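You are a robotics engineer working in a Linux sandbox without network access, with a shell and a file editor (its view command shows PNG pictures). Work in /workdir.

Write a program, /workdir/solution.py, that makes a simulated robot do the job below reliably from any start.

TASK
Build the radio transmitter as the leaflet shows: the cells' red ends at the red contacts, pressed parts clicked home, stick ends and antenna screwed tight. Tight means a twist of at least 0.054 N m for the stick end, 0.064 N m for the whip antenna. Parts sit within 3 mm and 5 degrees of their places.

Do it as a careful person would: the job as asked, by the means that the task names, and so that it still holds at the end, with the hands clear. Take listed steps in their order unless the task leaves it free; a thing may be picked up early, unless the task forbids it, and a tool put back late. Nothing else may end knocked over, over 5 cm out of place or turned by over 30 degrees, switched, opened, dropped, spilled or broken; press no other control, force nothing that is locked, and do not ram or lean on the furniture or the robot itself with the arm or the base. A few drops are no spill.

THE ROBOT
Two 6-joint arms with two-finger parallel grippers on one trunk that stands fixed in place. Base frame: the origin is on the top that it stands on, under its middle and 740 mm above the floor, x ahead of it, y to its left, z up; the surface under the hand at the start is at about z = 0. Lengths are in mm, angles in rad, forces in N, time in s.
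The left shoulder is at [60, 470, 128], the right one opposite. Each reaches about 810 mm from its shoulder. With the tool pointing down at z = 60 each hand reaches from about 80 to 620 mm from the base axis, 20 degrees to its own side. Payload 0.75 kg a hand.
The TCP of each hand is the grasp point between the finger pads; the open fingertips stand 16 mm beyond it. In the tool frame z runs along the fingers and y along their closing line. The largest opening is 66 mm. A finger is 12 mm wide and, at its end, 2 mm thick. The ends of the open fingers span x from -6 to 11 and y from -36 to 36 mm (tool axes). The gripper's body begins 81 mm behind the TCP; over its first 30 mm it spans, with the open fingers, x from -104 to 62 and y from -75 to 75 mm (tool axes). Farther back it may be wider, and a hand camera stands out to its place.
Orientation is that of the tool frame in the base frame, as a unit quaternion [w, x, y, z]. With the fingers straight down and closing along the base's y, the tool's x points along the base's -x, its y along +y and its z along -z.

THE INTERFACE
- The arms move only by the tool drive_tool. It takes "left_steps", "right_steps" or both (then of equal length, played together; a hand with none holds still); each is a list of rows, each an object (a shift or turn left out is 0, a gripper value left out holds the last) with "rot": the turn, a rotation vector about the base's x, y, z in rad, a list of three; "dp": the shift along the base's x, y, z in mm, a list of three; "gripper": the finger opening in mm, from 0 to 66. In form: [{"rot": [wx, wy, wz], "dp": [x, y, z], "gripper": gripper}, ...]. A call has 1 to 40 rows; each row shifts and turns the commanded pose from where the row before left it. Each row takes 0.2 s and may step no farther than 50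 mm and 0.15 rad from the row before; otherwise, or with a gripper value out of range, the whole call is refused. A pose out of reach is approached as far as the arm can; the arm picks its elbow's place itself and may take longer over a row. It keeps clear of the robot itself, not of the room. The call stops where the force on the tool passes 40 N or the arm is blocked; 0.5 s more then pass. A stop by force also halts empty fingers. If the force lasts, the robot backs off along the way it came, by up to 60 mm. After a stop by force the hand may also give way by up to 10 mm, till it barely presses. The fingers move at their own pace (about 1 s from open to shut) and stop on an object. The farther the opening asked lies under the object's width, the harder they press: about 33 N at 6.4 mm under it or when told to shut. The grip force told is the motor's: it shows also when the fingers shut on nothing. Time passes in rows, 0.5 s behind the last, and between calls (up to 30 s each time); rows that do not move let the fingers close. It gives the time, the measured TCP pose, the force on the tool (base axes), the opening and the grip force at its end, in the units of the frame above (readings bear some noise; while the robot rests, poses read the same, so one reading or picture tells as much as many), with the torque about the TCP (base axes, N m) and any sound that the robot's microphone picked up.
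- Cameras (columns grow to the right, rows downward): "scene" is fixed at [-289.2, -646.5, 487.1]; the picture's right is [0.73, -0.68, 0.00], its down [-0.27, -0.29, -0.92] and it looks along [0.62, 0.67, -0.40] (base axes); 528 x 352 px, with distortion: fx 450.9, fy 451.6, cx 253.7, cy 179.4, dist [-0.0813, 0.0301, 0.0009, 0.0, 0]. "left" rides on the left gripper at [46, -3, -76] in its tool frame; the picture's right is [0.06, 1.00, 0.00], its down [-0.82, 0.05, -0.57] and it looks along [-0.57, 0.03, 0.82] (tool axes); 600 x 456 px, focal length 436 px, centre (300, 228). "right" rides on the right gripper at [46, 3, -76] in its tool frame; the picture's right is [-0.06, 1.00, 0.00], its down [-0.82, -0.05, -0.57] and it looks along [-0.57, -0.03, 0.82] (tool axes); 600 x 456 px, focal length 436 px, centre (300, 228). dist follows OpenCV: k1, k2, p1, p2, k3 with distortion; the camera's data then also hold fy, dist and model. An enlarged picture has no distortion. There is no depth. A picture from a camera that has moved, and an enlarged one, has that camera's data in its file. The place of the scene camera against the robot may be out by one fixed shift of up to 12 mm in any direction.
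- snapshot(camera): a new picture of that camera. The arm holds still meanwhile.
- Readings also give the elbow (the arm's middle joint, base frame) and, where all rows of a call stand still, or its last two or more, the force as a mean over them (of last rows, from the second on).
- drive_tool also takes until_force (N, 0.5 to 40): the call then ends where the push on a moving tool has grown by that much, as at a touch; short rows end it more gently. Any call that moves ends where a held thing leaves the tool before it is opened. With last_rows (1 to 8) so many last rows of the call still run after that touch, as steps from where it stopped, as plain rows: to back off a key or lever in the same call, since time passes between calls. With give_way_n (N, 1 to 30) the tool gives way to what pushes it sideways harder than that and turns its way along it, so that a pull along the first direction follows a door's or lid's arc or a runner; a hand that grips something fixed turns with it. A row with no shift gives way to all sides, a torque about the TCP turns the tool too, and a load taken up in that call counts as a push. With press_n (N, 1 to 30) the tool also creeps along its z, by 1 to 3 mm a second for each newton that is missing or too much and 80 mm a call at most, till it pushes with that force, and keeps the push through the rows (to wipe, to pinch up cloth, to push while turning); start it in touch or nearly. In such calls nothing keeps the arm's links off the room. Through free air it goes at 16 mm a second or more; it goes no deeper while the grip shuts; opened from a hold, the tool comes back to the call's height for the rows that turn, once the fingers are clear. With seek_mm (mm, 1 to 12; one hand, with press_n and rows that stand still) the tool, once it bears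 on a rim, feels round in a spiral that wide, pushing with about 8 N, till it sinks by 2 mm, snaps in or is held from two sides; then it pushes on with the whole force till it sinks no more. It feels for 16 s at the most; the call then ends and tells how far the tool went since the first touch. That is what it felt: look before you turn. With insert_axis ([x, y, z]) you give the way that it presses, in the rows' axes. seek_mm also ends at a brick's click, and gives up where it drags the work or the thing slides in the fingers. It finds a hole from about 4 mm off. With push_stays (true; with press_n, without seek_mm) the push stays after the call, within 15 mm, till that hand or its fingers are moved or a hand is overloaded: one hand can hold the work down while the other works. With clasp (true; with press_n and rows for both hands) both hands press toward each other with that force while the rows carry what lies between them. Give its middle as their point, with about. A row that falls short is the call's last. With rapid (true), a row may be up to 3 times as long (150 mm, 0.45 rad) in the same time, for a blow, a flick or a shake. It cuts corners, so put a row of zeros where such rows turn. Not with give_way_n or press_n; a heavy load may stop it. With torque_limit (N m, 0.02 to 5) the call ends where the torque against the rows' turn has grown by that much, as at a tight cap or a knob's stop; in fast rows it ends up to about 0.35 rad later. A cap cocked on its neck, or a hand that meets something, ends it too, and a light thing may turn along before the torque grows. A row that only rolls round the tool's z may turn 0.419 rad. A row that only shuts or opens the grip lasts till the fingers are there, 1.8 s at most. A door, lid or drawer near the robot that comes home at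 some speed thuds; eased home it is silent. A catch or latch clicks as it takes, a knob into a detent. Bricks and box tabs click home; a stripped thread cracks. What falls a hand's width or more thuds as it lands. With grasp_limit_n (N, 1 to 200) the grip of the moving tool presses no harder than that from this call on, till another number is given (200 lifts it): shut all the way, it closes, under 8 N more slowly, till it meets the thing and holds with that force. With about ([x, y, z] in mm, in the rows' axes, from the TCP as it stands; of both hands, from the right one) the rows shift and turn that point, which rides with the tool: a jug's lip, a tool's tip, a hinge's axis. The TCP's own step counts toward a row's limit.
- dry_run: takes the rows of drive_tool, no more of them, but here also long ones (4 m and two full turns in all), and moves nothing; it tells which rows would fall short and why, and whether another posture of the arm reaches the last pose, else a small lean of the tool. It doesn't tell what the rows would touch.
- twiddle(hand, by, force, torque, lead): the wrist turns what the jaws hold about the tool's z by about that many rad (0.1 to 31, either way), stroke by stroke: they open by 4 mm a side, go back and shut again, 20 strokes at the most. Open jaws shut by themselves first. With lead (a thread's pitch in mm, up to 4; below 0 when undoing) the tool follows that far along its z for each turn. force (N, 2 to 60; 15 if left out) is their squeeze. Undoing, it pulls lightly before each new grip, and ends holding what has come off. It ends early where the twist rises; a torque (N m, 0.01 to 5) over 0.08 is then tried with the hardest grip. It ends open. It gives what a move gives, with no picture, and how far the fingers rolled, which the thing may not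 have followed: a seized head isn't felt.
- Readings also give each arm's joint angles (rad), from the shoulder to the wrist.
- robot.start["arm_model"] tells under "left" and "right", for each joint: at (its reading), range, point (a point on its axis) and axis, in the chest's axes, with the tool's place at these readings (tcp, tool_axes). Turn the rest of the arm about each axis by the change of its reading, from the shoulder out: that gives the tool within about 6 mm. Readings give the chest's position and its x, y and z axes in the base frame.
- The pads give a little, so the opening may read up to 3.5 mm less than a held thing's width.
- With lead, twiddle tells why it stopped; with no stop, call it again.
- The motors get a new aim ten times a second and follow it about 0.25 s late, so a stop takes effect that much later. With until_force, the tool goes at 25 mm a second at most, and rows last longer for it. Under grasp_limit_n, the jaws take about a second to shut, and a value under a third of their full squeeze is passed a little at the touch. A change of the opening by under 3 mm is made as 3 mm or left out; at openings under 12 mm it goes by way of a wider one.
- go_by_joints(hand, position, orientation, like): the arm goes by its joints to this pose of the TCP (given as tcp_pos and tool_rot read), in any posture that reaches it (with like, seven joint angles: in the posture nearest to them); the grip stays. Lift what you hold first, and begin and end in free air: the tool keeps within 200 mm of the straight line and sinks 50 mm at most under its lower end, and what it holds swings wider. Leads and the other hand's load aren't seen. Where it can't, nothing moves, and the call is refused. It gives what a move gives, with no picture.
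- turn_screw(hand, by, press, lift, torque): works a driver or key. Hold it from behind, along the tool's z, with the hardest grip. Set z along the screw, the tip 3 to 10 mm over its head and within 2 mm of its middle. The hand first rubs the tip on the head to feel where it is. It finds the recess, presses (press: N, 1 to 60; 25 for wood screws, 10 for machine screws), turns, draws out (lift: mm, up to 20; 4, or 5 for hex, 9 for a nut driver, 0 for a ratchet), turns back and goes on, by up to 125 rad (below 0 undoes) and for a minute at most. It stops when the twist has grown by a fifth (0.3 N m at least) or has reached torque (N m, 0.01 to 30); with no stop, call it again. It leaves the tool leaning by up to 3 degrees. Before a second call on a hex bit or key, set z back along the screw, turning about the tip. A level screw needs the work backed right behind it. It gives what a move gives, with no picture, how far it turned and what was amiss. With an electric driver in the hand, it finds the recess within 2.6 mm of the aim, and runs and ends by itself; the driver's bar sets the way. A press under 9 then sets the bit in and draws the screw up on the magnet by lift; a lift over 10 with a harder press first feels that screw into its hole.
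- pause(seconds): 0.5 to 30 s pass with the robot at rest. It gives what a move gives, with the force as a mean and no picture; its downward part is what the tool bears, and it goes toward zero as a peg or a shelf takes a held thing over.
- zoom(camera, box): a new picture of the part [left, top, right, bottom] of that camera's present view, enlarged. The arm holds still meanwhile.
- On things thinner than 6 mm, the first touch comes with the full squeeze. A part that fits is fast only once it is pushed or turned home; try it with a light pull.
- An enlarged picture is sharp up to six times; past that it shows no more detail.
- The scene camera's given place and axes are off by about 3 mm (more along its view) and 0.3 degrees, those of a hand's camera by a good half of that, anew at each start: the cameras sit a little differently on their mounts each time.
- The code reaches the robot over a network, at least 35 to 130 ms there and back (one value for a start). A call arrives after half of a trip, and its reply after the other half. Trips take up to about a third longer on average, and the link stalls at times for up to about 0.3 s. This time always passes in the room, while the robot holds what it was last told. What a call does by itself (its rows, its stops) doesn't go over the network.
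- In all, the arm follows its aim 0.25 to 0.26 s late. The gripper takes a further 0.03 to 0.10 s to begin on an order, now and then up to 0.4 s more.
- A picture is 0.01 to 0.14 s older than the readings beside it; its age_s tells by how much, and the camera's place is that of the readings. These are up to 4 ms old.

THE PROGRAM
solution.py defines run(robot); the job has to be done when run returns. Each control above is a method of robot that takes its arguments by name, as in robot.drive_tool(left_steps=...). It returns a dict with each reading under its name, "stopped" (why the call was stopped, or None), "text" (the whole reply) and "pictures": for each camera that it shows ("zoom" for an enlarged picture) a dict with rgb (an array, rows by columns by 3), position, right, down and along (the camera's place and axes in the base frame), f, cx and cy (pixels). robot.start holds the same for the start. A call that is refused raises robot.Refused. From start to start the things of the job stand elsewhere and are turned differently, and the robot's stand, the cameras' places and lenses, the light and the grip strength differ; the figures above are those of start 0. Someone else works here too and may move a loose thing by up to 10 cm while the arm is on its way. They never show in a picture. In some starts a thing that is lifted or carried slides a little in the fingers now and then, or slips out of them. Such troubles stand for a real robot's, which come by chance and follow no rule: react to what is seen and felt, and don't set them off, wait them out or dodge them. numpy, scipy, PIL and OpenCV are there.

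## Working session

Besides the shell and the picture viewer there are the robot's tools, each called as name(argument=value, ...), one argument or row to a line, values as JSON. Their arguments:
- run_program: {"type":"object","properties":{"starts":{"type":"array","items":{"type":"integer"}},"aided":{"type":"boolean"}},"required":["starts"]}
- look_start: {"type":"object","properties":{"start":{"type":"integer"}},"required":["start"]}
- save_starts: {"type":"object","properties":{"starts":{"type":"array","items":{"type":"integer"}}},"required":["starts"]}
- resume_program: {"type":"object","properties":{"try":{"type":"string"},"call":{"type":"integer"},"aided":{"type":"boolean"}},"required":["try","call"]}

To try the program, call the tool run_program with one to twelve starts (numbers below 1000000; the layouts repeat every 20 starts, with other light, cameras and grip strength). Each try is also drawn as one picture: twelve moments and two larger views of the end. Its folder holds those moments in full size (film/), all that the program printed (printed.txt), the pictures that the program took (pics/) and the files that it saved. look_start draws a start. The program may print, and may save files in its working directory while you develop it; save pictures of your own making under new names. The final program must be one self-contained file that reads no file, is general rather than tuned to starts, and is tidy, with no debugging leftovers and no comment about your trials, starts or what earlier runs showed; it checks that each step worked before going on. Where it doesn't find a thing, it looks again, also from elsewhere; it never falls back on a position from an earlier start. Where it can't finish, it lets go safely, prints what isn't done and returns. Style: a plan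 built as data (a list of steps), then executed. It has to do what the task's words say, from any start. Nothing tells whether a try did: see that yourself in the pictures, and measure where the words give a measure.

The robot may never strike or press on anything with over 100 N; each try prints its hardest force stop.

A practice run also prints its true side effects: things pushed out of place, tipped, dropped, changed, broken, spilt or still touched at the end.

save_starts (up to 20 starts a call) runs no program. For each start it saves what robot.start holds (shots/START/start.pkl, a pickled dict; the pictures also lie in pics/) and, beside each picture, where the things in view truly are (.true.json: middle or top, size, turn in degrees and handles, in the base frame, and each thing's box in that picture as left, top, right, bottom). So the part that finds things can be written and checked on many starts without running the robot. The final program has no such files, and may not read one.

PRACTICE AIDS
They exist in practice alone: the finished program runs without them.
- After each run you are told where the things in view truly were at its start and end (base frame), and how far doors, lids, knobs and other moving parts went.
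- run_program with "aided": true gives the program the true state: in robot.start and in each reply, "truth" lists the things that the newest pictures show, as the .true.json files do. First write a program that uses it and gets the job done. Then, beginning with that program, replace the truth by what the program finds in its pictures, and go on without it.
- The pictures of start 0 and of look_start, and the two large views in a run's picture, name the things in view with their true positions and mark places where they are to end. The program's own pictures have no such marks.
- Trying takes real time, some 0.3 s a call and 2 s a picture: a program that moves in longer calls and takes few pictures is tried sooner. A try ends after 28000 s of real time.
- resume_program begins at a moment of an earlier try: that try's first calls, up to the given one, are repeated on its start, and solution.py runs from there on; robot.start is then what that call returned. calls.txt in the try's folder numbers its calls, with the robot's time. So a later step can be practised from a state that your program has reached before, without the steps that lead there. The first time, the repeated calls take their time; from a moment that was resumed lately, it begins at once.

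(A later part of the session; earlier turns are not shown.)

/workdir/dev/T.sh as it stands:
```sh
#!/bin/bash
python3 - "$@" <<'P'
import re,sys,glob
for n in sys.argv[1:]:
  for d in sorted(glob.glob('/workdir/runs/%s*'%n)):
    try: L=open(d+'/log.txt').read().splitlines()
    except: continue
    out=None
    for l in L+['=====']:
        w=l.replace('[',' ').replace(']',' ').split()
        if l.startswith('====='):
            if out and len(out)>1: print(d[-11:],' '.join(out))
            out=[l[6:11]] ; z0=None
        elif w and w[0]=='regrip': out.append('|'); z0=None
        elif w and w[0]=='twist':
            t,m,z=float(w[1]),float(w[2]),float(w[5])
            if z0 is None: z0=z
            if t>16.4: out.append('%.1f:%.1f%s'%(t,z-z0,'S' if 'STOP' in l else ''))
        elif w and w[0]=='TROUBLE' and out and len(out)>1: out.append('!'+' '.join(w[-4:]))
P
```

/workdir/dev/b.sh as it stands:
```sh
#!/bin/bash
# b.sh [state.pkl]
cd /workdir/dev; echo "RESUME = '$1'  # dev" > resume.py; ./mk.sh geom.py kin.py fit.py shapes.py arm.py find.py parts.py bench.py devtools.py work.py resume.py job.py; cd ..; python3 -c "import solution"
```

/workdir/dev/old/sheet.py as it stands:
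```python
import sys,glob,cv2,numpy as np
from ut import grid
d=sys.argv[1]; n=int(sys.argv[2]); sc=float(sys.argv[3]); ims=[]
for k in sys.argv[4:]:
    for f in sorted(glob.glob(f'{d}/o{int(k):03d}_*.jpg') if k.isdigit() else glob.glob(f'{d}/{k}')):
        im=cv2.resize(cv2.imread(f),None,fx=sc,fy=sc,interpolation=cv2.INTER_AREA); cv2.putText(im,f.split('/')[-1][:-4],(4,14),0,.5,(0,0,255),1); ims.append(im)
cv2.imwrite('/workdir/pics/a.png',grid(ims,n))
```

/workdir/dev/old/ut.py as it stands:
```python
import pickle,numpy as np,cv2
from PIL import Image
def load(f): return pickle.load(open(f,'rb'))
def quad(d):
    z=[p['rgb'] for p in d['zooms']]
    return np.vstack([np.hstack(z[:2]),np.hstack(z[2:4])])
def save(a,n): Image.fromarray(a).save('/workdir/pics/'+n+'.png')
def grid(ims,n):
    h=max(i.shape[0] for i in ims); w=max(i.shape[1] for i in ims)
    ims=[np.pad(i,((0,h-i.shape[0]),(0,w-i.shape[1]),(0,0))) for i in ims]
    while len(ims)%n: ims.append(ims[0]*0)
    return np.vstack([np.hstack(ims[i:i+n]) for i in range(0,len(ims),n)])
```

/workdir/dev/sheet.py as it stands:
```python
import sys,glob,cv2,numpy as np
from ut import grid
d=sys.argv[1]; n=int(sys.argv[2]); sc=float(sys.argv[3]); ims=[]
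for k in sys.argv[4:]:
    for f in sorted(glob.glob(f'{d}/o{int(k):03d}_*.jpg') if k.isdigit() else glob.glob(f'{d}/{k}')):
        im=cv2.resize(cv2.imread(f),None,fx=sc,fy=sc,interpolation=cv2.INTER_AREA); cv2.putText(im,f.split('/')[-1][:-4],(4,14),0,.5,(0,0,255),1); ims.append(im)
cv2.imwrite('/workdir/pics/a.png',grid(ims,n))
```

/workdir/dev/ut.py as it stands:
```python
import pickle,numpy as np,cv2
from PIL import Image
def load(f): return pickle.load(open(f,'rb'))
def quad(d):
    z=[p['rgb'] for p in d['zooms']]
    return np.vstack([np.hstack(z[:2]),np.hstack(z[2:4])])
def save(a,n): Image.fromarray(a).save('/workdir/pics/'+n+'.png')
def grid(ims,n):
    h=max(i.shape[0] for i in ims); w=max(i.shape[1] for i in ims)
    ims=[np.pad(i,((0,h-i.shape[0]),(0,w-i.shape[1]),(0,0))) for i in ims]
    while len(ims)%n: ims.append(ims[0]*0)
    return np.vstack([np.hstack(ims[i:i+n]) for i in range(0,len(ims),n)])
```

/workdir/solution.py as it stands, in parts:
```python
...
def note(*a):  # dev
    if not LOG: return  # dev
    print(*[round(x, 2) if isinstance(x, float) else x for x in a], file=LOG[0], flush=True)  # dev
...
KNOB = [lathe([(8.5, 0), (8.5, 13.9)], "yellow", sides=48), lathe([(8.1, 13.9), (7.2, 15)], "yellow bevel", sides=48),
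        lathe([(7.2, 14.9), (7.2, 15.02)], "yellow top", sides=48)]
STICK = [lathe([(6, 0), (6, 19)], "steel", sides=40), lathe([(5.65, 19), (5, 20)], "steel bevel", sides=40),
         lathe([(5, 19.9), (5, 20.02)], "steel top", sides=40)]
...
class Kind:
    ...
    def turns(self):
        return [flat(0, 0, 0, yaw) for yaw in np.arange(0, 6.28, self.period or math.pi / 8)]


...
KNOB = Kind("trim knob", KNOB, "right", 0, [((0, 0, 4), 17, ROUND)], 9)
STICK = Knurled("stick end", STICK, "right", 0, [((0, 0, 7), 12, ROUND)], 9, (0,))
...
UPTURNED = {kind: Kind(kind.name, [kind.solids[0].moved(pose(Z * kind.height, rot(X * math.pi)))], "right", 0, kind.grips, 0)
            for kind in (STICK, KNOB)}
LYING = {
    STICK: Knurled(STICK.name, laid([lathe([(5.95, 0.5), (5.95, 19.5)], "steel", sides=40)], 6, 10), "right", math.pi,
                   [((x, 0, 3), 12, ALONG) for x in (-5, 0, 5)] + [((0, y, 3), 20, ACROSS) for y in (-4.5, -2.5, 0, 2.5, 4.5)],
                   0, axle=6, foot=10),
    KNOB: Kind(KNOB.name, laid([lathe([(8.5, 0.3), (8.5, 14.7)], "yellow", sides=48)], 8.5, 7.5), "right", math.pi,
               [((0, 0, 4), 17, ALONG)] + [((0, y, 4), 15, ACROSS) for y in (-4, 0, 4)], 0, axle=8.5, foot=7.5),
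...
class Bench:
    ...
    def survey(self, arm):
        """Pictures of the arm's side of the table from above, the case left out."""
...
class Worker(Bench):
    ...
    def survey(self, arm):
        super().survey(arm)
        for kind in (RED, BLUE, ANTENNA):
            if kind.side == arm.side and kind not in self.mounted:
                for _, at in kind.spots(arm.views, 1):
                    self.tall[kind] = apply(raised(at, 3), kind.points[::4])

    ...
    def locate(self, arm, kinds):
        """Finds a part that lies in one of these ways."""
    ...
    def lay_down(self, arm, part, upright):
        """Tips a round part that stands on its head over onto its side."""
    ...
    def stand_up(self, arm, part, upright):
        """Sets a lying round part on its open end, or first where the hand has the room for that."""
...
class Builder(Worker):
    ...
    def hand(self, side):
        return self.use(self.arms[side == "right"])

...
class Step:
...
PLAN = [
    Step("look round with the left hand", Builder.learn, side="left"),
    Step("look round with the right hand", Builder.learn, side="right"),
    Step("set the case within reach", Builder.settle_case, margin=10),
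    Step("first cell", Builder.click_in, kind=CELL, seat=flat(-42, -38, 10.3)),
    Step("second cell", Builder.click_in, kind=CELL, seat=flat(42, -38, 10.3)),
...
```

```bash
cd /workdir; dev/b.sh /workdir/runs/044_start61/state_13.pkl; dev/S.sh 044_start78 | tail -4 | cut -c1-1500
```

```text
first stick end r657 c30 s521.5 MB 338: I(0.81 @275,-211,3) {ends [0.039, 0.296] [274.9 -211.28 4.78] 128.85} {lean grasp -10.0 0.15} {spot 0.69 [384. -396. 0.]} H(7. 7.|0.9) I(0.91 @384,-397,0) {ends [0.381, 0.008] [383.51 -396.4 0.] -22.28} {lean grasp 16.0 0.18} {spot 0.75 [386.26 -426.54 9.85]} H(7. 7.|0.84) I(0.58 @384,-434,0) !!first stick end the stick end is not where it was put!! I(0.97 @308,-161,4) C(0.43/0.36) H(7. 7.|0.65) h0.88 h0.88 P1.32 set0.78(0.9,0°) <right stopped in row 8 (right hand): the torque grew by the amount asked; the commanded pose is now the m> <right stopped in row 3 (right hand): the torque grew by the amount asked; the commanded pose is now the m> set0.77(0.6,0°) 
second stick end r883 c40 s719.3 MB 338: I(0.54 @488,-175,3) I(0.61 @501,15,3) I(0.6 @484,-177,3) I(0.26 @461,-142,3) I(0.16 @280,12,36) I(0.54 @248,-39,33) I(0.32 @204,-24,36) I(0.52 @248,-40,35) I(0.46 @195,-39,36) I(0.53 @489,-176,3) I(0.41 @470,-142,15) I(0.56 @501,14,2) I(0.62 @484,-177,3) I(0.6 @384,-435,2) I(0.19 @451,-202,3) I(0.55 @249,-41,38) I(0.17 @281,12,36) I(0.54 @222,3,44) I(0.46 @193,-41,36) I(0.53 @249,-38,36) I(0.59 @489,-176,3) I(0.57 @501,14,3) I(0.54 @489,-177,3) I(0.31 @466,-139,3) I(0.13 @237,-273,3) I(0.37 @385,-318,6) I(0.41 @465,-157,3) I(0.59 @385,-434,2) !!second stick end the stick end is not to be seen!! I(0.54 @489,-175,3) I(0.57 @501,14,3) I(0.39 @465,-159,4) I(0.43 @506,-199,4) I(0.55 @249,-39,32) I(0.19 @225,20,36) I(0.66 @224,4,36) C(-0.51/-0.45) H(1.2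 7.|0.26) !!second stick end the stick end has moved!! I(0.53 @487,-176,3) I(0.34 @480,34,3) I(0.58 @489,-178,3) I(0.51 @249,-39,32) I(0.2 @257,-17,54) I(0.55 @223,3,45) C(0.23/0.29) H(7. 7.|0.21) !!second stick end the stick end has moved!! I(0.54 @487,-176,2) I(0.58 @501,15,3) I(0.63 @484,-172,3) I(0.21 @461,-158,3) I(0.53 @249,-41,37) I(0.36 @256,-13,36) I(0.53 @249,-38,36) I(0.47 @194,-39,36) I(0.57 @224,4,36) C(-0.5/-0.45) H(1.2 7.|0.26) !!second stick end the stick end has moved!! I(0.62 @489,-175,3) I(0.22 @455,-164,3) I(0.42 @497,-122,7) I(0.62 @485,-176,3) I(0.54 @249,-41,37) I(0.33 @257,-13,36) I(0.44 @204,-24,44) I(0.51 @249,-38,37) I(0.49 @224,6,36) I(0.5 @488,-176,3) I(0.62 @501,1
whip antenna r1473 c123 s1218.2 MB 338: I(0.97 @385,-319,1) C(0.4/0.32) H(7. 7.|0.76) h0.92 h0.87 P1.48 set0.86(0.7,1°) <right stopped in row 3 (right hand): the torque grew by the amount asked; the commanded pose is now the m> <right stopped in row 2 (right hand): the torque grew by the amount asked; the commanded pose is now the m> set0.93(1.0,1°) 
end r1633 c127 s1344.6:
```

resume_program(
  try="044_start61",
  call=673,
)

```text
start 61: the program ran to its end; ended at 1058 s after 192 calls; force stops 0; side effects: none; picture: runs/047_start61/film.png
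truly, at the start (base frame, mm): transmitter case middle [235.0, -2.0, 22.0], turned -127.0 degrees; red gimbal middle [364.0, -188.0, 28.0], turned -91.0 degrees; blue gimbal middle [362.0, -268.0, 28.0], turned -91.0 degrees; face plate middle [300.0, 261.0, 19.0], turned -85.0 degrees; screen middle [183.0, 295.0, 12.0], turned -85.0 degrees; radio module middle [206.0, 190.0, 14.0], turned -130.0 degrees; stick end middle [294.0, -174.0, 16.0], turned -91.0 degrees; trim knob middle [275.0, -312.0, 13.0], turned -26.0 degrees; round cell middle [191.0, -277.0, 15.0], turned -80.0 degrees; stick end middle [262.0, -207.0, 12.0], turned 73.0 degrees; trim knob middle [431.0, -348.0, 8.0], turned 24.0 degrees; round cell middle [208.0, -353.0, 18.0], turned 31.0 degrees; whip antenna middle [361.0, -334.0, 40.0], turned -91.0 degrees; gimbal tray middle [293.0, -252.0, 8.0], turned -91.0 degrees; transmitter leaflet middle [537.0, -95.0, 133.0], turned -88.0 degrees; face plate tray middle [265.0, 257.0, 7.0], turned -85.0 degrees
truly, at the end (base frame, mm): transmitter case middle [260.0, -17.0, 22.0], turned -180.0 degrees; red gimbal middle [310.0, -37.0, 28.0], turned -1.0 degrees; blue gimbal middle [210.0, -37.0, 28.0], turned -1.0 degrees; face plate middle [260.0, -17.0, 36.0], turned -180.0 degrees; screen middle [260.0, 19.0, 39.0], turned 0.0 degrees; stick end middle [210.0, -37.0, 52.0], turned 67.0 degrees; trim knob middle [186.0, -72.0, 43.0], turned 43.0 degrees; stick end middle [310.0, -37.0, 52.0], turned -180.0 degrees; trim knob middle [334.0, -71.0, 43.0], turned -43.0 degrees; whip antenna middle [260.0, -71.0, 71.0], turned -93.0 degrees; face plate tray middle [265.0, 257.0, 7.0], turned -85.0 degrees; gimbal tray middle [289.0, -255.0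, 8.0], turned -92.0 degrees
the transmitter is built
```

```bash
cd /workdir; dev/S.sh 047 | cut -c1-1500; grep candidates runs/047*/log.txt | cut -c1-600
```

```text
## /workdir/runs/047_start61

second stick end r0 c0 s0 MB 220: I(0.95 @295,-177,4) {holed -0.03} {side 0.78 0.84 [294.92 -176.98 3.8] [0.05 -0.15 -1.55]} C(0.3/0.36) H(7. 7.|0.69) h0.8 h0.83 P1.32 set0.79(0.5,1°) <right stopped in row 5 (right hand): the torque grew by the amount asked; the commanded pose is now the m> <right stopped in row 3 (right hand): the torque grew by the amount asked; the commanded pose is now the m> set0.73(0.5,0°) 
whip antenna r131 c3 s929.4 MB 308: I(0.95 @357,-341,1) C(0.43/0.36) H(7. 7.|0.88) h0.9 h0.81 P1.94 set0.89(0.3,1°) <right stopped in row 3 (right hand): the torque grew by the amount asked; the commanded pose is now the m> <right stopped in row 2 (right hand): the torque grew by the amount asked; the commanded pose is now the m> set0.95(0.7,0°) 
end r254 c8 s1058.0:
candidates 0.0 [(np.float64(0.94), 0.0, array([ 295., -177.])), (np.float64(0.73), 0.0, array([ 515., -212.])), (np.float64(0.84), 6, array([ 399., -273.])), (np.float64(0.82), 6, array([ 403., -195.]))]
candidates 0.0 [(np.float64(0.65), 0.0, array([ 357., -339.])), (np.float64(0.59), 7.65, array([ 353., -351.])), (np.float64(0.58), 7.65, array([ 368., -334.]))]
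```

```bash
cd /workdir; dev/b.sh /workdir/runs/044_start78/state_12.pkl
```

```text
(no output)
```

resume_program(
  try="044_start78",
  call=499,
)

```text
start 78: the program ran to its end; ended at 962 s after 350 calls; force stops 0; side effects: none; picture: runs/048_start78/film.png
truly, at the start (base frame, mm): transmitter case middle [219.0, 1.0, 22.0], turned -31.0 degrees; red gimbal middle [301.0, -273.0, 28.0], turned 113.0 degrees; blue gimbal middle [384.0, -252.0, 28.0], turned -88.0 degrees; face plate middle [345.0, 297.0, 20.0], turned 173.0 degrees; screen middle [201.0, 286.0, 12.0], turned -89.0 degrees; radio module middle [189.0, 156.0, 14.0], turned 20.0 degrees; stick end middle [311.0, -162.0, 16.0], turned -88.0 degrees; round cell middle [167.0, -189.0, 9.0], turned 95.0 degrees; stick end middle [275.0, -212.0, 12.0], turned 24.0 degrees; trim knob middle [171.0, -362.0, 8.0], turned -111.0 degrees; round cell middle [208.0, -246.0, 19.0], turned 20.0 degrees; whip antenna middle [386.0, -317.0, 40.0], turned -88.0 degrees; gimbal tray middle [313.0, -240.0, 8.0], turned -88.0 degrees; face plate tray middle [280.0, 242.0, 7.0], turned -89.0 degrees; transmitter leaflet middle [554.0, -27.0, 133.0], turned -91.0 degrees
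truly, at the end (base frame, mm): transmitter case middle [251.0, -20.0, 22.0], turned 178.0 degrees; red gimbal middle [300.0, -42.0, 28.0], turned 179.0 degrees; blue gimbal middle [200.0, -38.0, 28.0], turned 89.0 degrees; face plate middle [251.0, -20.0, 36.0], turned 178.0 degrees; screen middle [252.0, 16.0, 39.0], turned -2.0 degrees; stick end middle [200.0, -38.0, 52.0], turned 66.0 degrees; trim knob middle [323.0, -76.0, 43.0], turned 93.0 degrees; stick end middle [300.0, -42.0, 52.0], turned 4.0 degrees; trim knob middle [175.0, -71.0, 43.0], turned 174.0 degrees; whip antenna middle [249.0, -74.0, 71.0], turned -170.0 degrees; face plate tray middle [280.0, 242.0, 7.0], turned -89.0 degrees; gimbal tray middle [309.0, -244.0, 8.0], turned -88.0 degrees
the transmitter is built
```

```bash
cd /workdir; dev/S.sh 048 | cut -c1-1500; grep candidates runs/048*/log.txt | cut -c1-600
```

```text
## /workdir/runs/048_start78

first stick end r0 c0 s0 MB 220: I(0.83 @275,-211,3) {holed -0.05} {holed 0.8} {ends [-1, -2] [274.47 -211.75 4.83] 128.79} {lean grasp -10.0 0.15} {spot 0.69 [384. -396. 0.]} H(7. 7.|0.89) I(0.93 @384,-396,0) {holed 0.83} {holed 0.1} {ends [2, 1] [383.63 -396.16 0.] -21.94} {lean grasp 16.0 0.18} {spot 0.75 [386.26 -426.54 9.85]} H(7. 7.|0.83) I(0.66 @384,-434,0) {holed -0.03} {side 0.67 0.8 [383.42 -434.43 -0.83] [0.08 0.1 -120.29]} C(0.41/0.36) H(7. 7.|0.68) h0.82 h0.78 P5.49 h0.81 h0.79 P1.68 set0.78(1.1,1°) <right stopped in row 8 (right hand): the torque grew by the amount asked; the commanded pose is now the m> <right stopped in row 2 (right hand): the torque grew by the amount asked; the commanded pose is now the m> set0.71(0.5,0°) 
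second stick end r222 c9 s716.8 MB 302: I(0.98 @309,-162,4) {holed -0.03} {side 0.63 0.89 [309.03 -161.78 4.3] [-0.05 0.02 -0.69]} C(0.3/0.36) H(7. 7.|0.62) h0.84 h0.88 P0.32 set0.69(0.1,0°) <right stopped in row 7 (right hand): the torque grew by the amount asked; the commanded pose is now the m> <right stopped in row 3 (right hand): the torque grew by the amount asked; the commanded pose is now the m> set0.68(0.5,0°) 
whip antenna r388 c14 s836.5 MB 314: I(0.98 @384,-318,1) C(0.37/0.3) H(7. 7.|0.95) h0.92 h0.87 P1.64 set0.87(0.9,1°) <right stopped in row 8 (right hand): the torque grew by the amount asked; the commanded pose is now the m> <right stopped in row 2 (right hand): the torque grew by the amount asked; the commanded pose is now the m> set0.92(1.1,0°) 
end r572 c20 s961.9:
candidates 0.0 [(np.float64(1.03), 0.0, array([ 309., -163.])), (np.float64(0.94), 0.0, array([ 285., -229.])), (np.float64(1.29), 6, array([ 274., -213.]))]
candidates 0.0 [(np.float64(1.03), 0.0, array([ 309., -163.])), (np.float64(0.94), 0.0, array([ 285., -229.])), (np.float64(0.79), 6, array([ 421., -259.])), (np.float64(0.78), 6, array([ 418., -244.]))]
candidates 0.0 [(np.float64(0.63), 0.0, array([ 384., -316.])), (np.float64(0.45), 0.0, array([ 386., -304.])), (np.float64(0.51), 7.65, array([ 384., -326.])), (np.float64(0.48), 7.65, array([ 352., -323.]))]
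```

```bash
cd /workdir; grep -h "STATE" runs/044_start78/log.txt | tr '\n' ';'; cat dev/mk.sh; cat > dev/flip_test.py <<'E'
def flip(self, kind):  # dev
    arm = self.hand("right")  # dev
    part = self.locate(arm, [kind, LYING[kind]])  # dev
    if part.kind is kind:  # dev
        part = self.lay_down(arm, part, kind)  # dev
    note("FLIP laid", part.kind.axle)  # dev
    real = self.hole_end  # dev
    def wrong(arm, part):  # dev
        real(arm, part); part.place = part.place @ part.kind.turns()[1]  # dev
    self.hole_end = wrong  # dev
    while part.kind.axle:  # dev
        part = self.stand_up(arm, part, kind)  # dev
    del self.hole_end  # dev
    note("FLIP done", part.kind in UPTURNED.values())  # dev
    self.survey(arm)  # dev
PLAN[10:] = [Step("flip knob", flip, kind=KNOB), PLAN[10], PLAN[11], Step("flip stick", flip, kind=STICK), PLAN[12], PLAN[13]]  # dev
E
dev/b.sh /workdir/runs/044_start78/state_10.pkl; cat dev/flip_test.py >> solution.py; python3 -c "import solution"
```

```text
STATE 0 call 0;STATE 1 call 25;STATE 2 call 48;STATE 3 call 80;STATE 4 call 130;STATE 5 call 174;STATE 6 call 218;STATE 7 call 262;STATE 8 call 305;STATE 9 call 354;STATE 10 call 397;STATE 11 call 438;STATE 12 call 499;STATE 13 call 652;STATE 14 call 1052;#!/bin/bash
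# joins modules into solution.py
cd /workdir/dev; cat "$@" | grep -v -E '^from (geom|fit|kin|arm|shapes|find|bench|parts|job|work) import' > ../solution.py
```

resume_program(
  try="044_start78",
  call=397,
)

```text
start 78: the program ran to its end; ended at 1065 s after 518 calls; force stops 0; side effects: none; picture: runs/049_start78/film.png
truly, at the start (base frame, mm): transmitter case middle [219.0, 1.0, 22.0], turned -31.0 degrees; red gimbal middle [301.0, -273.0, 28.0], turned 113.0 degrees; blue gimbal middle [384.0, -252.0, 28.0], turned -88.0 degrees; face plate middle [345.0, 297.0, 20.0], turned 173.0 degrees; screen middle [201.0, 286.0, 12.0], turned -89.0 degrees; radio module middle [189.0, 156.0, 14.0], turned 20.0 degrees; stick end middle [311.0, -162.0, 16.0], turned -88.0 degrees; round cell middle [167.0, -189.0, 9.0], turned 95.0 degrees; stick end middle [275.0, -212.0, 12.0], turned 24.0 degrees; trim knob middle [171.0, -362.0, 8.0], turned -111.0 degrees; round cell middle [208.0, -246.0, 19.0], turned 20.0 degrees; whip antenna middle [386.0, -317.0, 40.0], turned -88.0 degrees; gimbal tray middle [313.0, -240.0, 8.0], turned -88.0 degrees; face plate tray middle [280.0, 242.0, 7.0], turned -89.0 degrees; transmitter leaflet middle [554.0, -27.0, 133.0], turned -91.0 degrees
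truly, at the end (base frame, mm): transmitter case middle [252.0, -19.0, 22.0], turned 179.0 degrees; red gimbal middle [301.0, -40.0, 28.0], turned 179.0 degrees; blue gimbal middle [202.0, -38.0, 28.0], turned 90.0 degrees; face plate middle [252.0, -19.0, 36.0], turned 179.0 degrees; screen middle [253.0, 17.0, 39.0], turned -1.0 degrees; stick end middle [202.0, -38.0, 52.0], turned -64.0 degrees; trim knob middle [325.0, -74.0, 43.0], turned 135.0 degrees; stick end middle [301.0, -40.0, 52.0], turned -1.0 degrees; trim knob middle [177.0, -72.0, 43.0], turned 179.0 degrees; whip antenna middle [385.0, -321.0, 40.0], turned -87.0 degrees; face plate tray middle [280.0, 242.0, 7.0], turned -89.0 degrees; gimbal tray middle [311.0, -244.0, 8.0], turned -87.0 degrees
the transmitter is built
```

```bash
cd /workdir; dev/S.sh 049 | cut -c1-2500; grep FLIP runs/049*/log.txt | cut -c1-600
```

```text
## /workdir/runs/049_start78

flip knob r0 c0 s0 MB 220: I(0.72 @331,-326,3) {holed -0.01} {spot 0.52 [384. -396. 7.76]} H(7. 6.07|0.67) I(0.89 @374,-402,-2) {holed 0.83} {holed 0.01} {ends [2, 1] [374.12 -402.16 0.] 42.05} {lean grasp -10.0 0.07} {spot 0.77 [384. -396. 0.]} H(7. 7.|0.9) I(0.75 @382,-396,-2) {holed 0.02} {holed 0.82} {ends [-1, -2] [382.77 -396.02 0.] 157.49} {lean grasp 16.0 0.18} {spot 0.75 [387.21 -424.26 7.39]} H(7. 7.|0.81) I(0.44 @382,-434,-2) {holed 0.9} 
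first trim knob r93 c4 s532.6 MB 300: I(0.44 @382,-434,1) {holed 0.89} {spot 0.53 [384. -486. 7.76]} H(7. 7.|0.81) I(0.93 @370,-491,0) {holed 0.02} {holed 0.67} {ends [-1, -2] [370.2 -491.26 0.] 22.81} {lean grasp 16.0 0.2} {spot 0.76 [389.92 -480.08 7.39]} H(7. 7.|0.86) I(0.62 @384,-487,1) {holed -0.03} C(0.37/0.36) H(7. 7.|0.69) h0.68 h0.72 P-0.35* set0.65(0.7,1°) 
second trim knob r193 c8 s624.6 MB 300: I(0.81 @170,-363,-1) {holed -0.02} C(0.22/0.22) H(7. 7.|0.76) h0.67 h0.7 P0.46* set0.72(0.8,0°) 
flip stick r232 c10 s661.6 MB 300: I(0.87 @274,-211,3) {holed -0.04} {holed 0.81} {ends [-1, -2] [274.74 -211.81 4.86] 128.77} {lean grasp -10.0 0.12} {spot 0.75 [312. -252. 0.]} H(7. 7.|0.89) I(0.92 @311,-252,3) {holed -0.0} {holed 0.45} {ends [-1, -2] [311.02 -252.42 4.3] 0.44} {lean grasp 16.0 0.18} {spot 0.77 [314.26 -257.46 9.85]} H(7. 7.|0.79) I(0.45 @309,-249,5) {holed 0.74} {side 0.95 0.89 [310.32 -249.07 5.1] [-0.1 -0.07 -0.3]} 
first stick end r321 c16 s739.1 MB 306: I(0.46 @309,-249,7) {holed 0.77} {side 0.91 0.91 [310.62 -248.74 5.54] [-0.18 -0.17 0.17]} {spot 0.51 [330. -288. 5.48]} H(7. 7.|0.77) I(0.88 @325,-299,3) {holed -0.02} {holed 0.54} {ends [-1, -2] [325.17 -299.43 4.13] 67.11} {lean grasp 16.0 -0.0} {spot 0.77 [330. -306. 0.]} H(7. 7.|0.9) I(0.87 @330,-306,3) {holed -0.02} {holed 0.74} {ends [-1, -2] [330.11 -305.93 4.32] 90.13} {lean grasp 16.0 0.2} {spot 0.76 [330. -300.09 9.85]} H(7. 7.|0.9) I(0.78 @331,-309,5) {holed 0.03} {side 0.94 0.8 [330.4 -309.74 4.43] [0.06 0. 0.5]} C(0.41/0.36) H(7. 7.|0.87) h0.8 h0.84 P1.69 set0.75(0.9,1°) set0.61(0.8,0°) 
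second stick end r576 c25 s937.2 MB 307: I(0.96 @308,-162,3) {holed -0.03} {side 0.76 0.88 [309.43 -162.16 4.62] [-0.12 -0.09 -0.7]} C(0.31/0.36) H(7. 7.|0.61) h0.89 h0.85 P1.45 set0.76(0.7,0°) <right stopped in row 6 (right hand): the torque grew by the amount asked; the commanded pose is now the m> <right stopped in row 3 (right hand): the torque grew by the amount asked; the commanded pose is now the m> set0.71(0.7,1°) 
end r821 c31 s1065.0:
FLIP laid 8.5
FLIP done True
FLIP laid 6
FLIP done True
```

```bash
cd /workdir; dev/T.sh 049 044; cat runs/049*/printed.txt; ls runs/049_start78 | head -30
```

```text
049_start78 first | | | | 17.1:0.0 18.0:0.0 18.9:-0.0 19.7:-1.1 20.6:-3.5
049_start78 secon | | | | 17.1:0.0 18.0:-0.2 18.6:-0.1S 18.7:-0.2S
044_start61 first | | | | 17.0:0.0 17.9:-0.3 18.6:-0.3S 18.7:-0.7S
044_start61 secon | | | | 17.1:0.0 18.0:0.0 18.9:-0.2 19.8:-1.6 20.6:-4.2
044_start61 whip  | | | | 17.1:0.0 18.0:-0.2 18.8:-0.4S 18.9:-0.5S
044_start62 first | | | | 17.0:0.0 17.9:0.2 18.3:0.2S 18.4:0.0S
044_start63 first | | | | 17.0:0.0 17.9:0.4 18.5:0.1S 18.5:-0.0S
044_start63 secon | | | | 17.1:0.0 17.9:-0.0 18.6:-0.1S 18.7:0.0S
044_start63 whip  | | | | 17.1:0.0 17.9:-0.4 18.8:-0.4S 19.0:-0.4S
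044_start66 first | | | | 17.0:0.0 17.9:-0.3 18.8:-0.5S 18.8:-0.6S
044_start68 first | | | | 17.0:0.0 17.9:-0.3 18.8:-1.4 19.7:-4.0
044_start68 secon | | | | 17.0:0.0 17.9:-0.2 18.8:-0.4 19.7:-1.4 19.8:-1.4S 19.9:-1.9S
044_start68 whip  | | | | 17.1:0.0 18.0:-0.2 18.4:-0.0S 18.5:-0.2S
044_start70 first | | | | 17.1:0.0 18.0:-0.1 18.9:-0.4 19.8:-1.7 20.6:-4.5
044_start70 secon | | | | 17.1:0.0 17.9:0.3 18.6:0.0S 18.7:-0.6S
044_start70 whip  | | | | 17.0:0.0 17.9:-0.1 18.6:-0.2S 18.6:-0.3S
044_start77 first | | | | 17.0:0.0 17.9:-0.3 18.8:-2.1 19.0:-2.6S 19.0:-2.9S
044_start77 secon | | | | 17.1:0.0 18.0:0.3 18.5:-0.1S 18.6:-0.2S
044_start77 whip  | | | | 17.1:0.0 18.0:0.1 18.7:-0.1S 18.7:-0.2S
044_start78 first | | | | 17.0:0.0 17.9:0.0 18.8:-0.2S 18.8:-0.2S
044_start78 secon | | | | 17.1:0.0 18.0:-0.1 18.8:-0.3S 18.9:-0.4S
044_start78 whip  | | | | 17.1:0.0 18.0:0.0 18.9:-0.3 18.9:-0.6S 19.0:-0.6S
044_start79 first | | | | 17.1:0.0 17.9:0.0 18.8:-1.4 19.1:-1.8S 19.2:-1.9S
044_start79 secon | | | | 17.1:0.0 18.0:0.0 18.6:-0.4S 18.7:-0.5S
044_start79 whip  | | | | 17.1:0.0 18.0:0.1 18.4:-0.2S 18.6:-0.2S
044_start80 first | | | | 17.1:0.0 18.0:-0.0 18.8:-0.2S 18.9:-0.3S
044_start80 secon | | | | 17.0:0.0 17.9:0.2 18.6:-0.2S 18.7:-0.4S
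044_start80 whip  | | | | 17.1:0.0 18.0:0.0 18.4:-0.3S 18.5:-0.4S
the transmitter is built
c002.png
c004.png
c008.png
c012.png
c019.png
c021.png
c025.png
c033.png
c041.png
c045.png
c049.png
c057.png
c060.png
c064.png
c068.png
c083.png
calls.txt
film
film.png
log.txt
o001_inspect.jpg
o002_hover.jpg
o003_inspect.jpg
o004_end.jpg
o005_end.jpg
o006_hover.jpg
o007_inspect.jpg
o008_end.jpg
o009_end.jpg
o010_hover.jpg
```

```bash
cd /workdir; awk '/===== red gimbal/,/===== blue gimbal/' runs/044_start80/log.txt | grep -v "down\|painted" | cut -c1-200 | head -120
```

```text
===== red gimbal real 303 cpu 16 sim 237.4 MB 306
STATE 6 call 214
case? right 0.59 0.76 317 [260.17 -20.44   0.84] 89.35
candidates 0.0 [(0.59, 0.0, array([ 403., -192.]))]
inspect red gimbal 0.0 [ 403.39 -192.33    3.  ] [0.9  0.25 0.51 0.84 0.22 0.44] 0.9 234 [ 402.25 -193.2     4.81] [-0.06  0.17  0.34]
      pic 26
choose 0.28 45.8 [-6.87 -0.   25.76] [0.97 0.   0.25] [1. 0. 0.] pick alone 0.25
hover [7. 7.] 0.82 329 [-0.04  0.28  0.02 -0.01 -0.15  0.  ] [ 402.22 -192.93    4.84] [-0.07  0.02  0.34]
      pic 27
gripped 44.8 45.8 [-1.2 -0.6  5.7]
in hand 0.64 328 [ 1.11 -0.32 -0.66  0.11  1.09  0.15] [ 0.74 -0.29 26.21] 44.8
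      pic 28
sight [0.57 0.56 0.63] 153 [ 2.07  0.91 -2.12  0.17  0.16  0.12]
      pic 29
in hand 0.6 310 [-0.61 -0.02 -0.11 -0.03 -1.37  0.3 ] [ 0.14 -0.31 26.09] 44.8
      pic 30
sight [0.58 0.58 0.59] 143 [-0.11 -0.02  0.22 -0.07 -0.06  0.18]
      pic 31
   aim [ -0.9   -0.49 -14.63   1.4   -0.01   0.77]
   press 9.05 8.26 [242.57 -74.89] [1.8 4.9 9.2] 44.8
pressed 8.26 []
in hand 0.7 356 [ 0.68  0.06  0.07 -0.17  1.69 -0.15] [ 0.82 -0.25 26.17] 44.8
      pic 32
sight [0.67] 179 [ 0.17 -0.04 -0.62  0.03 -0.01 -0.22]
      pic 33
in hand 0.6 310 [-0.63 -0.05 -0.04  0.1  -1.27  0.1 ] [ 0.19 -0.3  26.13] 44.8
      pic 34
sight [0.66] 139 [ 0.43 -0.04  1.2  -0.18 -0.03  0.18]
      pic 35
   aim [  0.47   0.12 -12.9    0.93  -0.14   0.09]
   press 1.28 7.82 [243.38 -74.48] [-1.4 -2.3  7.8] 44.8
   press 3.42 7.74 [243.49 -74.22] [ 0. -2.  9.] 44.8
   press 5.8 7.76 [243.53 -74.15] [-1. -2. 10.] 44.8
   press 8.18 7.75 [243.47 -74.19] [ 0.5 -0.1 11.6] 44.8
pressed 7.75 []
TROUBLE red gimbal the red gimbal doesn't enter its seat
case? left 0.54 0.73 308 [259.94 -19.12  -0.27] 89.27
in hand 0.64 333 [ 0.58 -0.05 -0.06  0.12  1.67 -0.12] [ 0.77 -0.35 26.07] 44.8
      pic 36
sight [0.61 0.61 0.63] 168 [-0.2  -0.57 -0.08  0.04  0.07  0.02]
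      pic 37
in hand 0.63 322 [-0.09  0.23  0.1  -0.56  0.21  0.02] [ 0.68 -0.12 26.16] 44.8
      pic 38
sight [0.63 0.63 0.73] 169 [-0.02  0.21  0.22 -0.03  0.1   0.19]
      pic 39
   aim [ -0.27   0.62 -13.96  -0.27   1.05   0.65]
   press 0.46 4.22 [239.51 -75.23] [-0.4  1.6  1.6] 44.8
   press 0.07 2.31 [239.39 -75.24] [-0.3 -0.7  3.1] 44.8
   press 0.0 0.5 [239.36 -75.1 ] [ 0.3 -0.4  2.5] 44.8
   press 1.14 0.17 [239.48 -74.84] [0.4 0.6 4.3] 44.8
   press 3.26 0.09 [239.36 -74.83] [0.9 2.1 6.7] 44.8
   press 5.56 0.01 [239.36 -74.84] [1.8 1.9 9.7] 44.8
   press 7.45 -0.49 [239.37 -75.06] [-0.4 -0.9 12.3] 44.8
   press 9.31 -0.87 [239.44 -75.21] [-1.  -0.8 12.8] 44.8
   press 11.52 -0.91 [239.45 -74.95] [-0.3  1.4 18.2] 44.8
   press 13.91 -0.91 [239.6  -75.17] [ 2.2  2.9 19.6] 44.8
pressed -0.91 []
sight [0.4  0.46 0.46] 124 [-0.58  1.21 -0.22  0.05  0.01 -0.03]
      pic 40
TROUBLE red gimbal the case is not where it was
case? right 0.48 0.68 286 [259.06 -21.39   0.15] 89.85
sight [0.71] 526 [ 0.03 -0.05  0.08  0.04 -0.01 -0.03]
      pic 41
set 0.78 329 [ 0.05 -0.04 -2.05  0.12 -0.46 -0.22]
      pic 42
===== blue gimbal real 436 cpu 23 sim 336.1 MB 314
```

```bash
cd /workdir/dev; python3 sheet.py ../runs/044_start80 3 1.0 29 31 35 37 39 40
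```

```text
(no output)
```

View /workdir/pics/a.png

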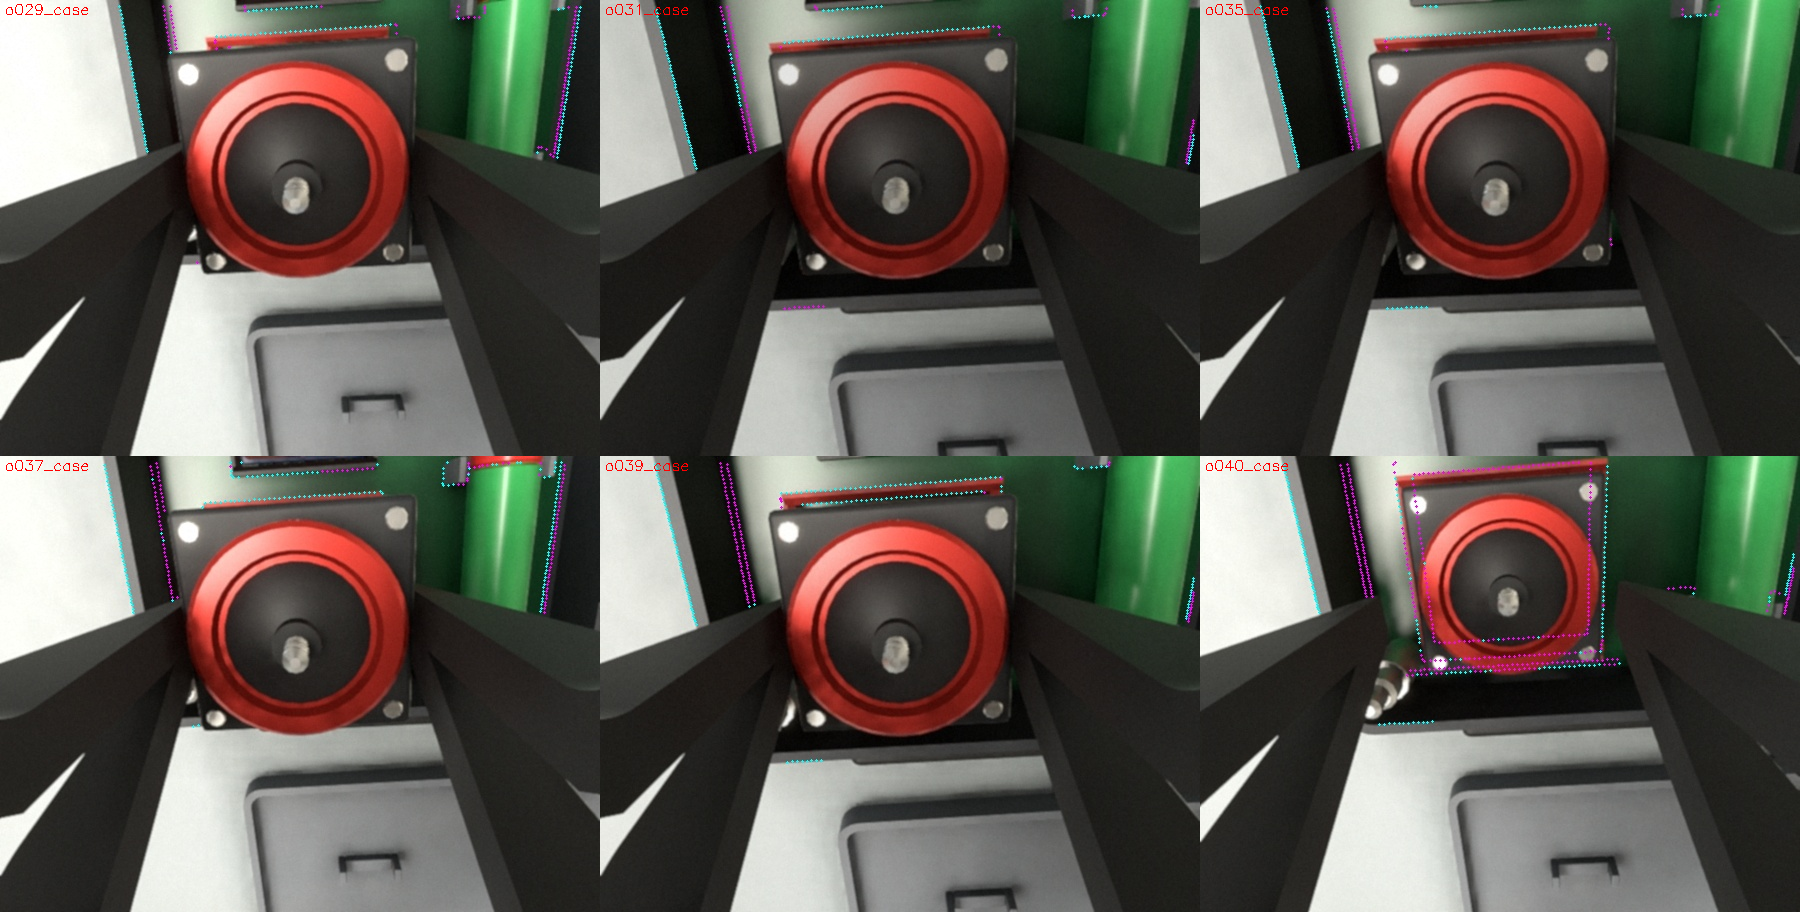

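```bash
cd /workdir; awk '/===== screen/,/===== first trim/' runs/044_start77/log.txt | grep -v "down\|painted" | cut -c1-200 | head -120; grep -h "^set [0-9]" runs/04[04]*/log.txt | wc -l
```

```text
===== screen real 521 cpu 27 sim 425.9 MB 338
STATE 9 call 378
candidates 0.0 [(0.7, 0.0, array([224., 318.]))]
inspect screen 0.0 [223.53 317.95   3.  ] [0.93 0.21 0.68 0.89 0.18 0.87] 0.93 172 [221.11 316.31   4.62] [ 0.06  0.02 98.17]
      pic 54
choose 0.4 58 [ 0.  -3.  21.5] [-0.  1.  0.] [-1.  0.  0.] pick alone 0.36
hover [4. 4.] 0.65 193 [ 2.47  0.51  0.83  0.15  0.04 -0.17] [223.58 316.82   5.44] [ 0.21 -0.08 98.  ]
      pic 55
gripped 57.0 58 [ 1.2 -1.3  8.5]
in hand 0.87 328 [ 0.93  0.37 -1.13  0.01  2.8   0.65] [ 1.68  0.45 18.63] 57.0
      pic 56
sight [0.91] 279 [ 0.58  0.91  0.32  0.1   0.03 -0.26]
      pic 57
in hand 0.77 282 [ 0.03  0.03 -0.04 -0.06  0.26 -0.03] [ 1.72  0.48 18.58] 57.0
      pic 58
sight [0.77] 272 [-0.38  0.04  0.16  0.06 -0.   -0.06]
      pic 59
   aim [  0.93   0.87 -14.72   1.14   0.45   0.39]
   press 1.1 1.68 [246.05  12.84] [-0.1 -1.4  6. ] 57.0
   press 2.84 1.49 [246.15  12.89] [-0.1 -0.2  8.2] 57.0
   press 4.74 1.38 [245.81  12.88] [ 0.5 -1.1 13. ] 57.0
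   press 6.37 0.91 [245.56  12.73] [-1.8  2.2 11.4] 57.0
   press 8.26 0.91 [245.56  12.73] [-1.   0.  15.7] 57.0
   press 10.23 0.79 [245.78  13.02] [ 2.1 -4.5 17.8] 57.0
   press 12.23 0.77 [245.8  12.9] [-3.8  4.5 15.5] 57.0
   press 14.2 0.67 [245.81  12.99] [-0.1 -2.7 22.4] 57.0
   press 16.25 0.71 [245.85  12.98] [-1.4  0.1 22.5] 57.0
   press 18.2 0.58 [245.92  12.99] [-0.1 -2.5 28.9] 57.0
   press 20.16 0.52 [245.9   13.04] [-1.1 -0.4 27.6] 57.0
   press 22.2 0.52 [245.9   13.04] [-2.   2.7 28.4] 57.0
   press 24.18 0.44 [245.9   13.05] [-0.3 -0.5 33.9] 57.0
   press 26.3 0.55 [245.91  12.96] [-3.5  5.9 32.5] 57.0
   press 28.29 0.47 [246.    12.98] [-0.8 -1.4 38.3] 57.0
pressed 0.47 []
   press 1.19 -0.05 [245.66  13.06] [ 0.6 -2.1  9.6] 57.0
   press 3.23 -0.04 [245.65  12.99] [-1.4  2.4  7.9] 57.0
   press 5.2 -0.15 [245.76  12.89] [-0.7  0.3 11.7] 57.0
   press 7.18 -0.2 [245.8   12.89] [ 0.5 -0.8 16.2] 57.0
   press 9.22 -0.21 [245.82  12.84] [-1.8 -0.1 17. ] 57.0
   press 11.18 -0.32 [245.81  12.89] [-2.1  2.3 18.1] 57.0
   press 13.19 -0.34 [245.69  12.94] [-2.9  5.  20. ] 57.0
   press 15.24 -0.34 [245.69  12.94] [-4.   5.7 20.6] 57.0
   press 17.15 -0.52 [245.99  12.9 ] [-3.2  4.6 22.7] 57.0
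   press 19.15 -0.52 [245.99  12.9 ] [-3.6  6.  22.3] 57.0
   press 21.13 -0.62 [246.08  12.77] [-0.5 -0.3 29.7] 57.0
   press 23.08 -0.7 [246.16  12.78] [-2.6  0.2 31.1] 57.0
   press 25.12 -0.7 [246.16  12.78] [-4.8  4.4 29.8] 57.0
   press 27.18 -0.7 [246.2   12.83] [-2.4  0.2 36. ] 57.0
TROUBLE screen the screen doesn't click home
case? left 0.64 0.91 190 [251.2  -20.91   0.82] -171.16
case? left 0.58 0.93 206 [251.34 -20.82   0.37] -171.19
candidates 33.0 [(0.59, 0.0, array([245.,  14.])), (0.45, 0.0, array([302.,  20.])), (0.43, 0.0, array([322.,  -8.]))]
inspect screen 0.0 [245.42  14.41  36.  ] [0.54 0.4  0.52 0.39 0.45 0.29 0.43 0.56 0.39 0.45 0.32 0.38] 0.59 138 [245.16  16.88  36.19] [11.17  1.61  8.84]
      pic 60
choose 0.38 58 [ 0.  -3.  21.5] [-0.  1.  0.] [-1.  0.  0.] pick alone 0.33
hover [4. 4.] 0.59 178 [ 0.09  0.13  1.94 -0.16 -1.41  0.36] [245.25  17.01  38.13] [10.9   0.25  9.33]
      pic 61
gripped 57.0 58 [ 3.2 -3.5  6.7]
in hand 0.76 281 [-2.72  0.45  2.23  0.2  -6.98  0.1 ] [ 0.02  0.32 23.99] 57.0
      pic 62
sight [0.93] 283 [0.28 0.06 0.52 0.05 0.05 0.07]
      pic 63
in hand 0.71 278 [-0.08  0.01 -0.1   0.22 -1.38  0.17] [-0.06  0.33 23.89] 57.0
      pic 64
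sight [0.75] 363 [-0.23  0.08  0.11  0.06  0.01 -0.01]
      pic 65
   aim [ 1.66  0.05 -9.57  1.74  0.02  0.57]
   press 0.95 1.79 [246.78  11.11] [ 0.2 -2.6  7.1] 57.0
   press 2.38 1.24 [246.85  11.03] [ 0.2 -2.1  8.2] 57.0
   press 3.47 0.28 [246.97  11.04] [ 1.4 -3.6 13.2] 57.0
   press 5.22 0.28 [246.97  11.04] [-1.2  2.6 11.1] 57.0
   press 7.1 0.01 [247.05  10.84] [ 1.5 -4.5 17.5] 57.0
   press 9.1 -0.01 [247.    10.78] [-0.3 -0.4 17.4] 57.0
   press 10.88 -0.39 [247.03  10.75] [-2.4  3.2 15.7] 57.0
   press 12.86 -0.39 [247.03  10.75] [-1.3  2.6 18.6] 57.0
   SAID left heard: snap
   press 14.46 -1.0 [246.4   10.83] [-3.8  6.  20.1] 57.0
pressed -1.0 ['snap']
sight [0.78] 485 [ 0.17 -0.85 -0.16 -0.05  0.02  0.11]
      pic 66
set 0.71 240 [ 0.13 -0.33 -0.27 -3.4  -0.16 -0.53]
      pic 67
===== first trim knob real 642 cpu 31 sim 525.4 MB 338
260
```

```bash
cd /workdir/dev; python3 sheet.py ../runs/044_start77 3 1.0 54 55 56 58 60 67
```

```text
(no output)
```

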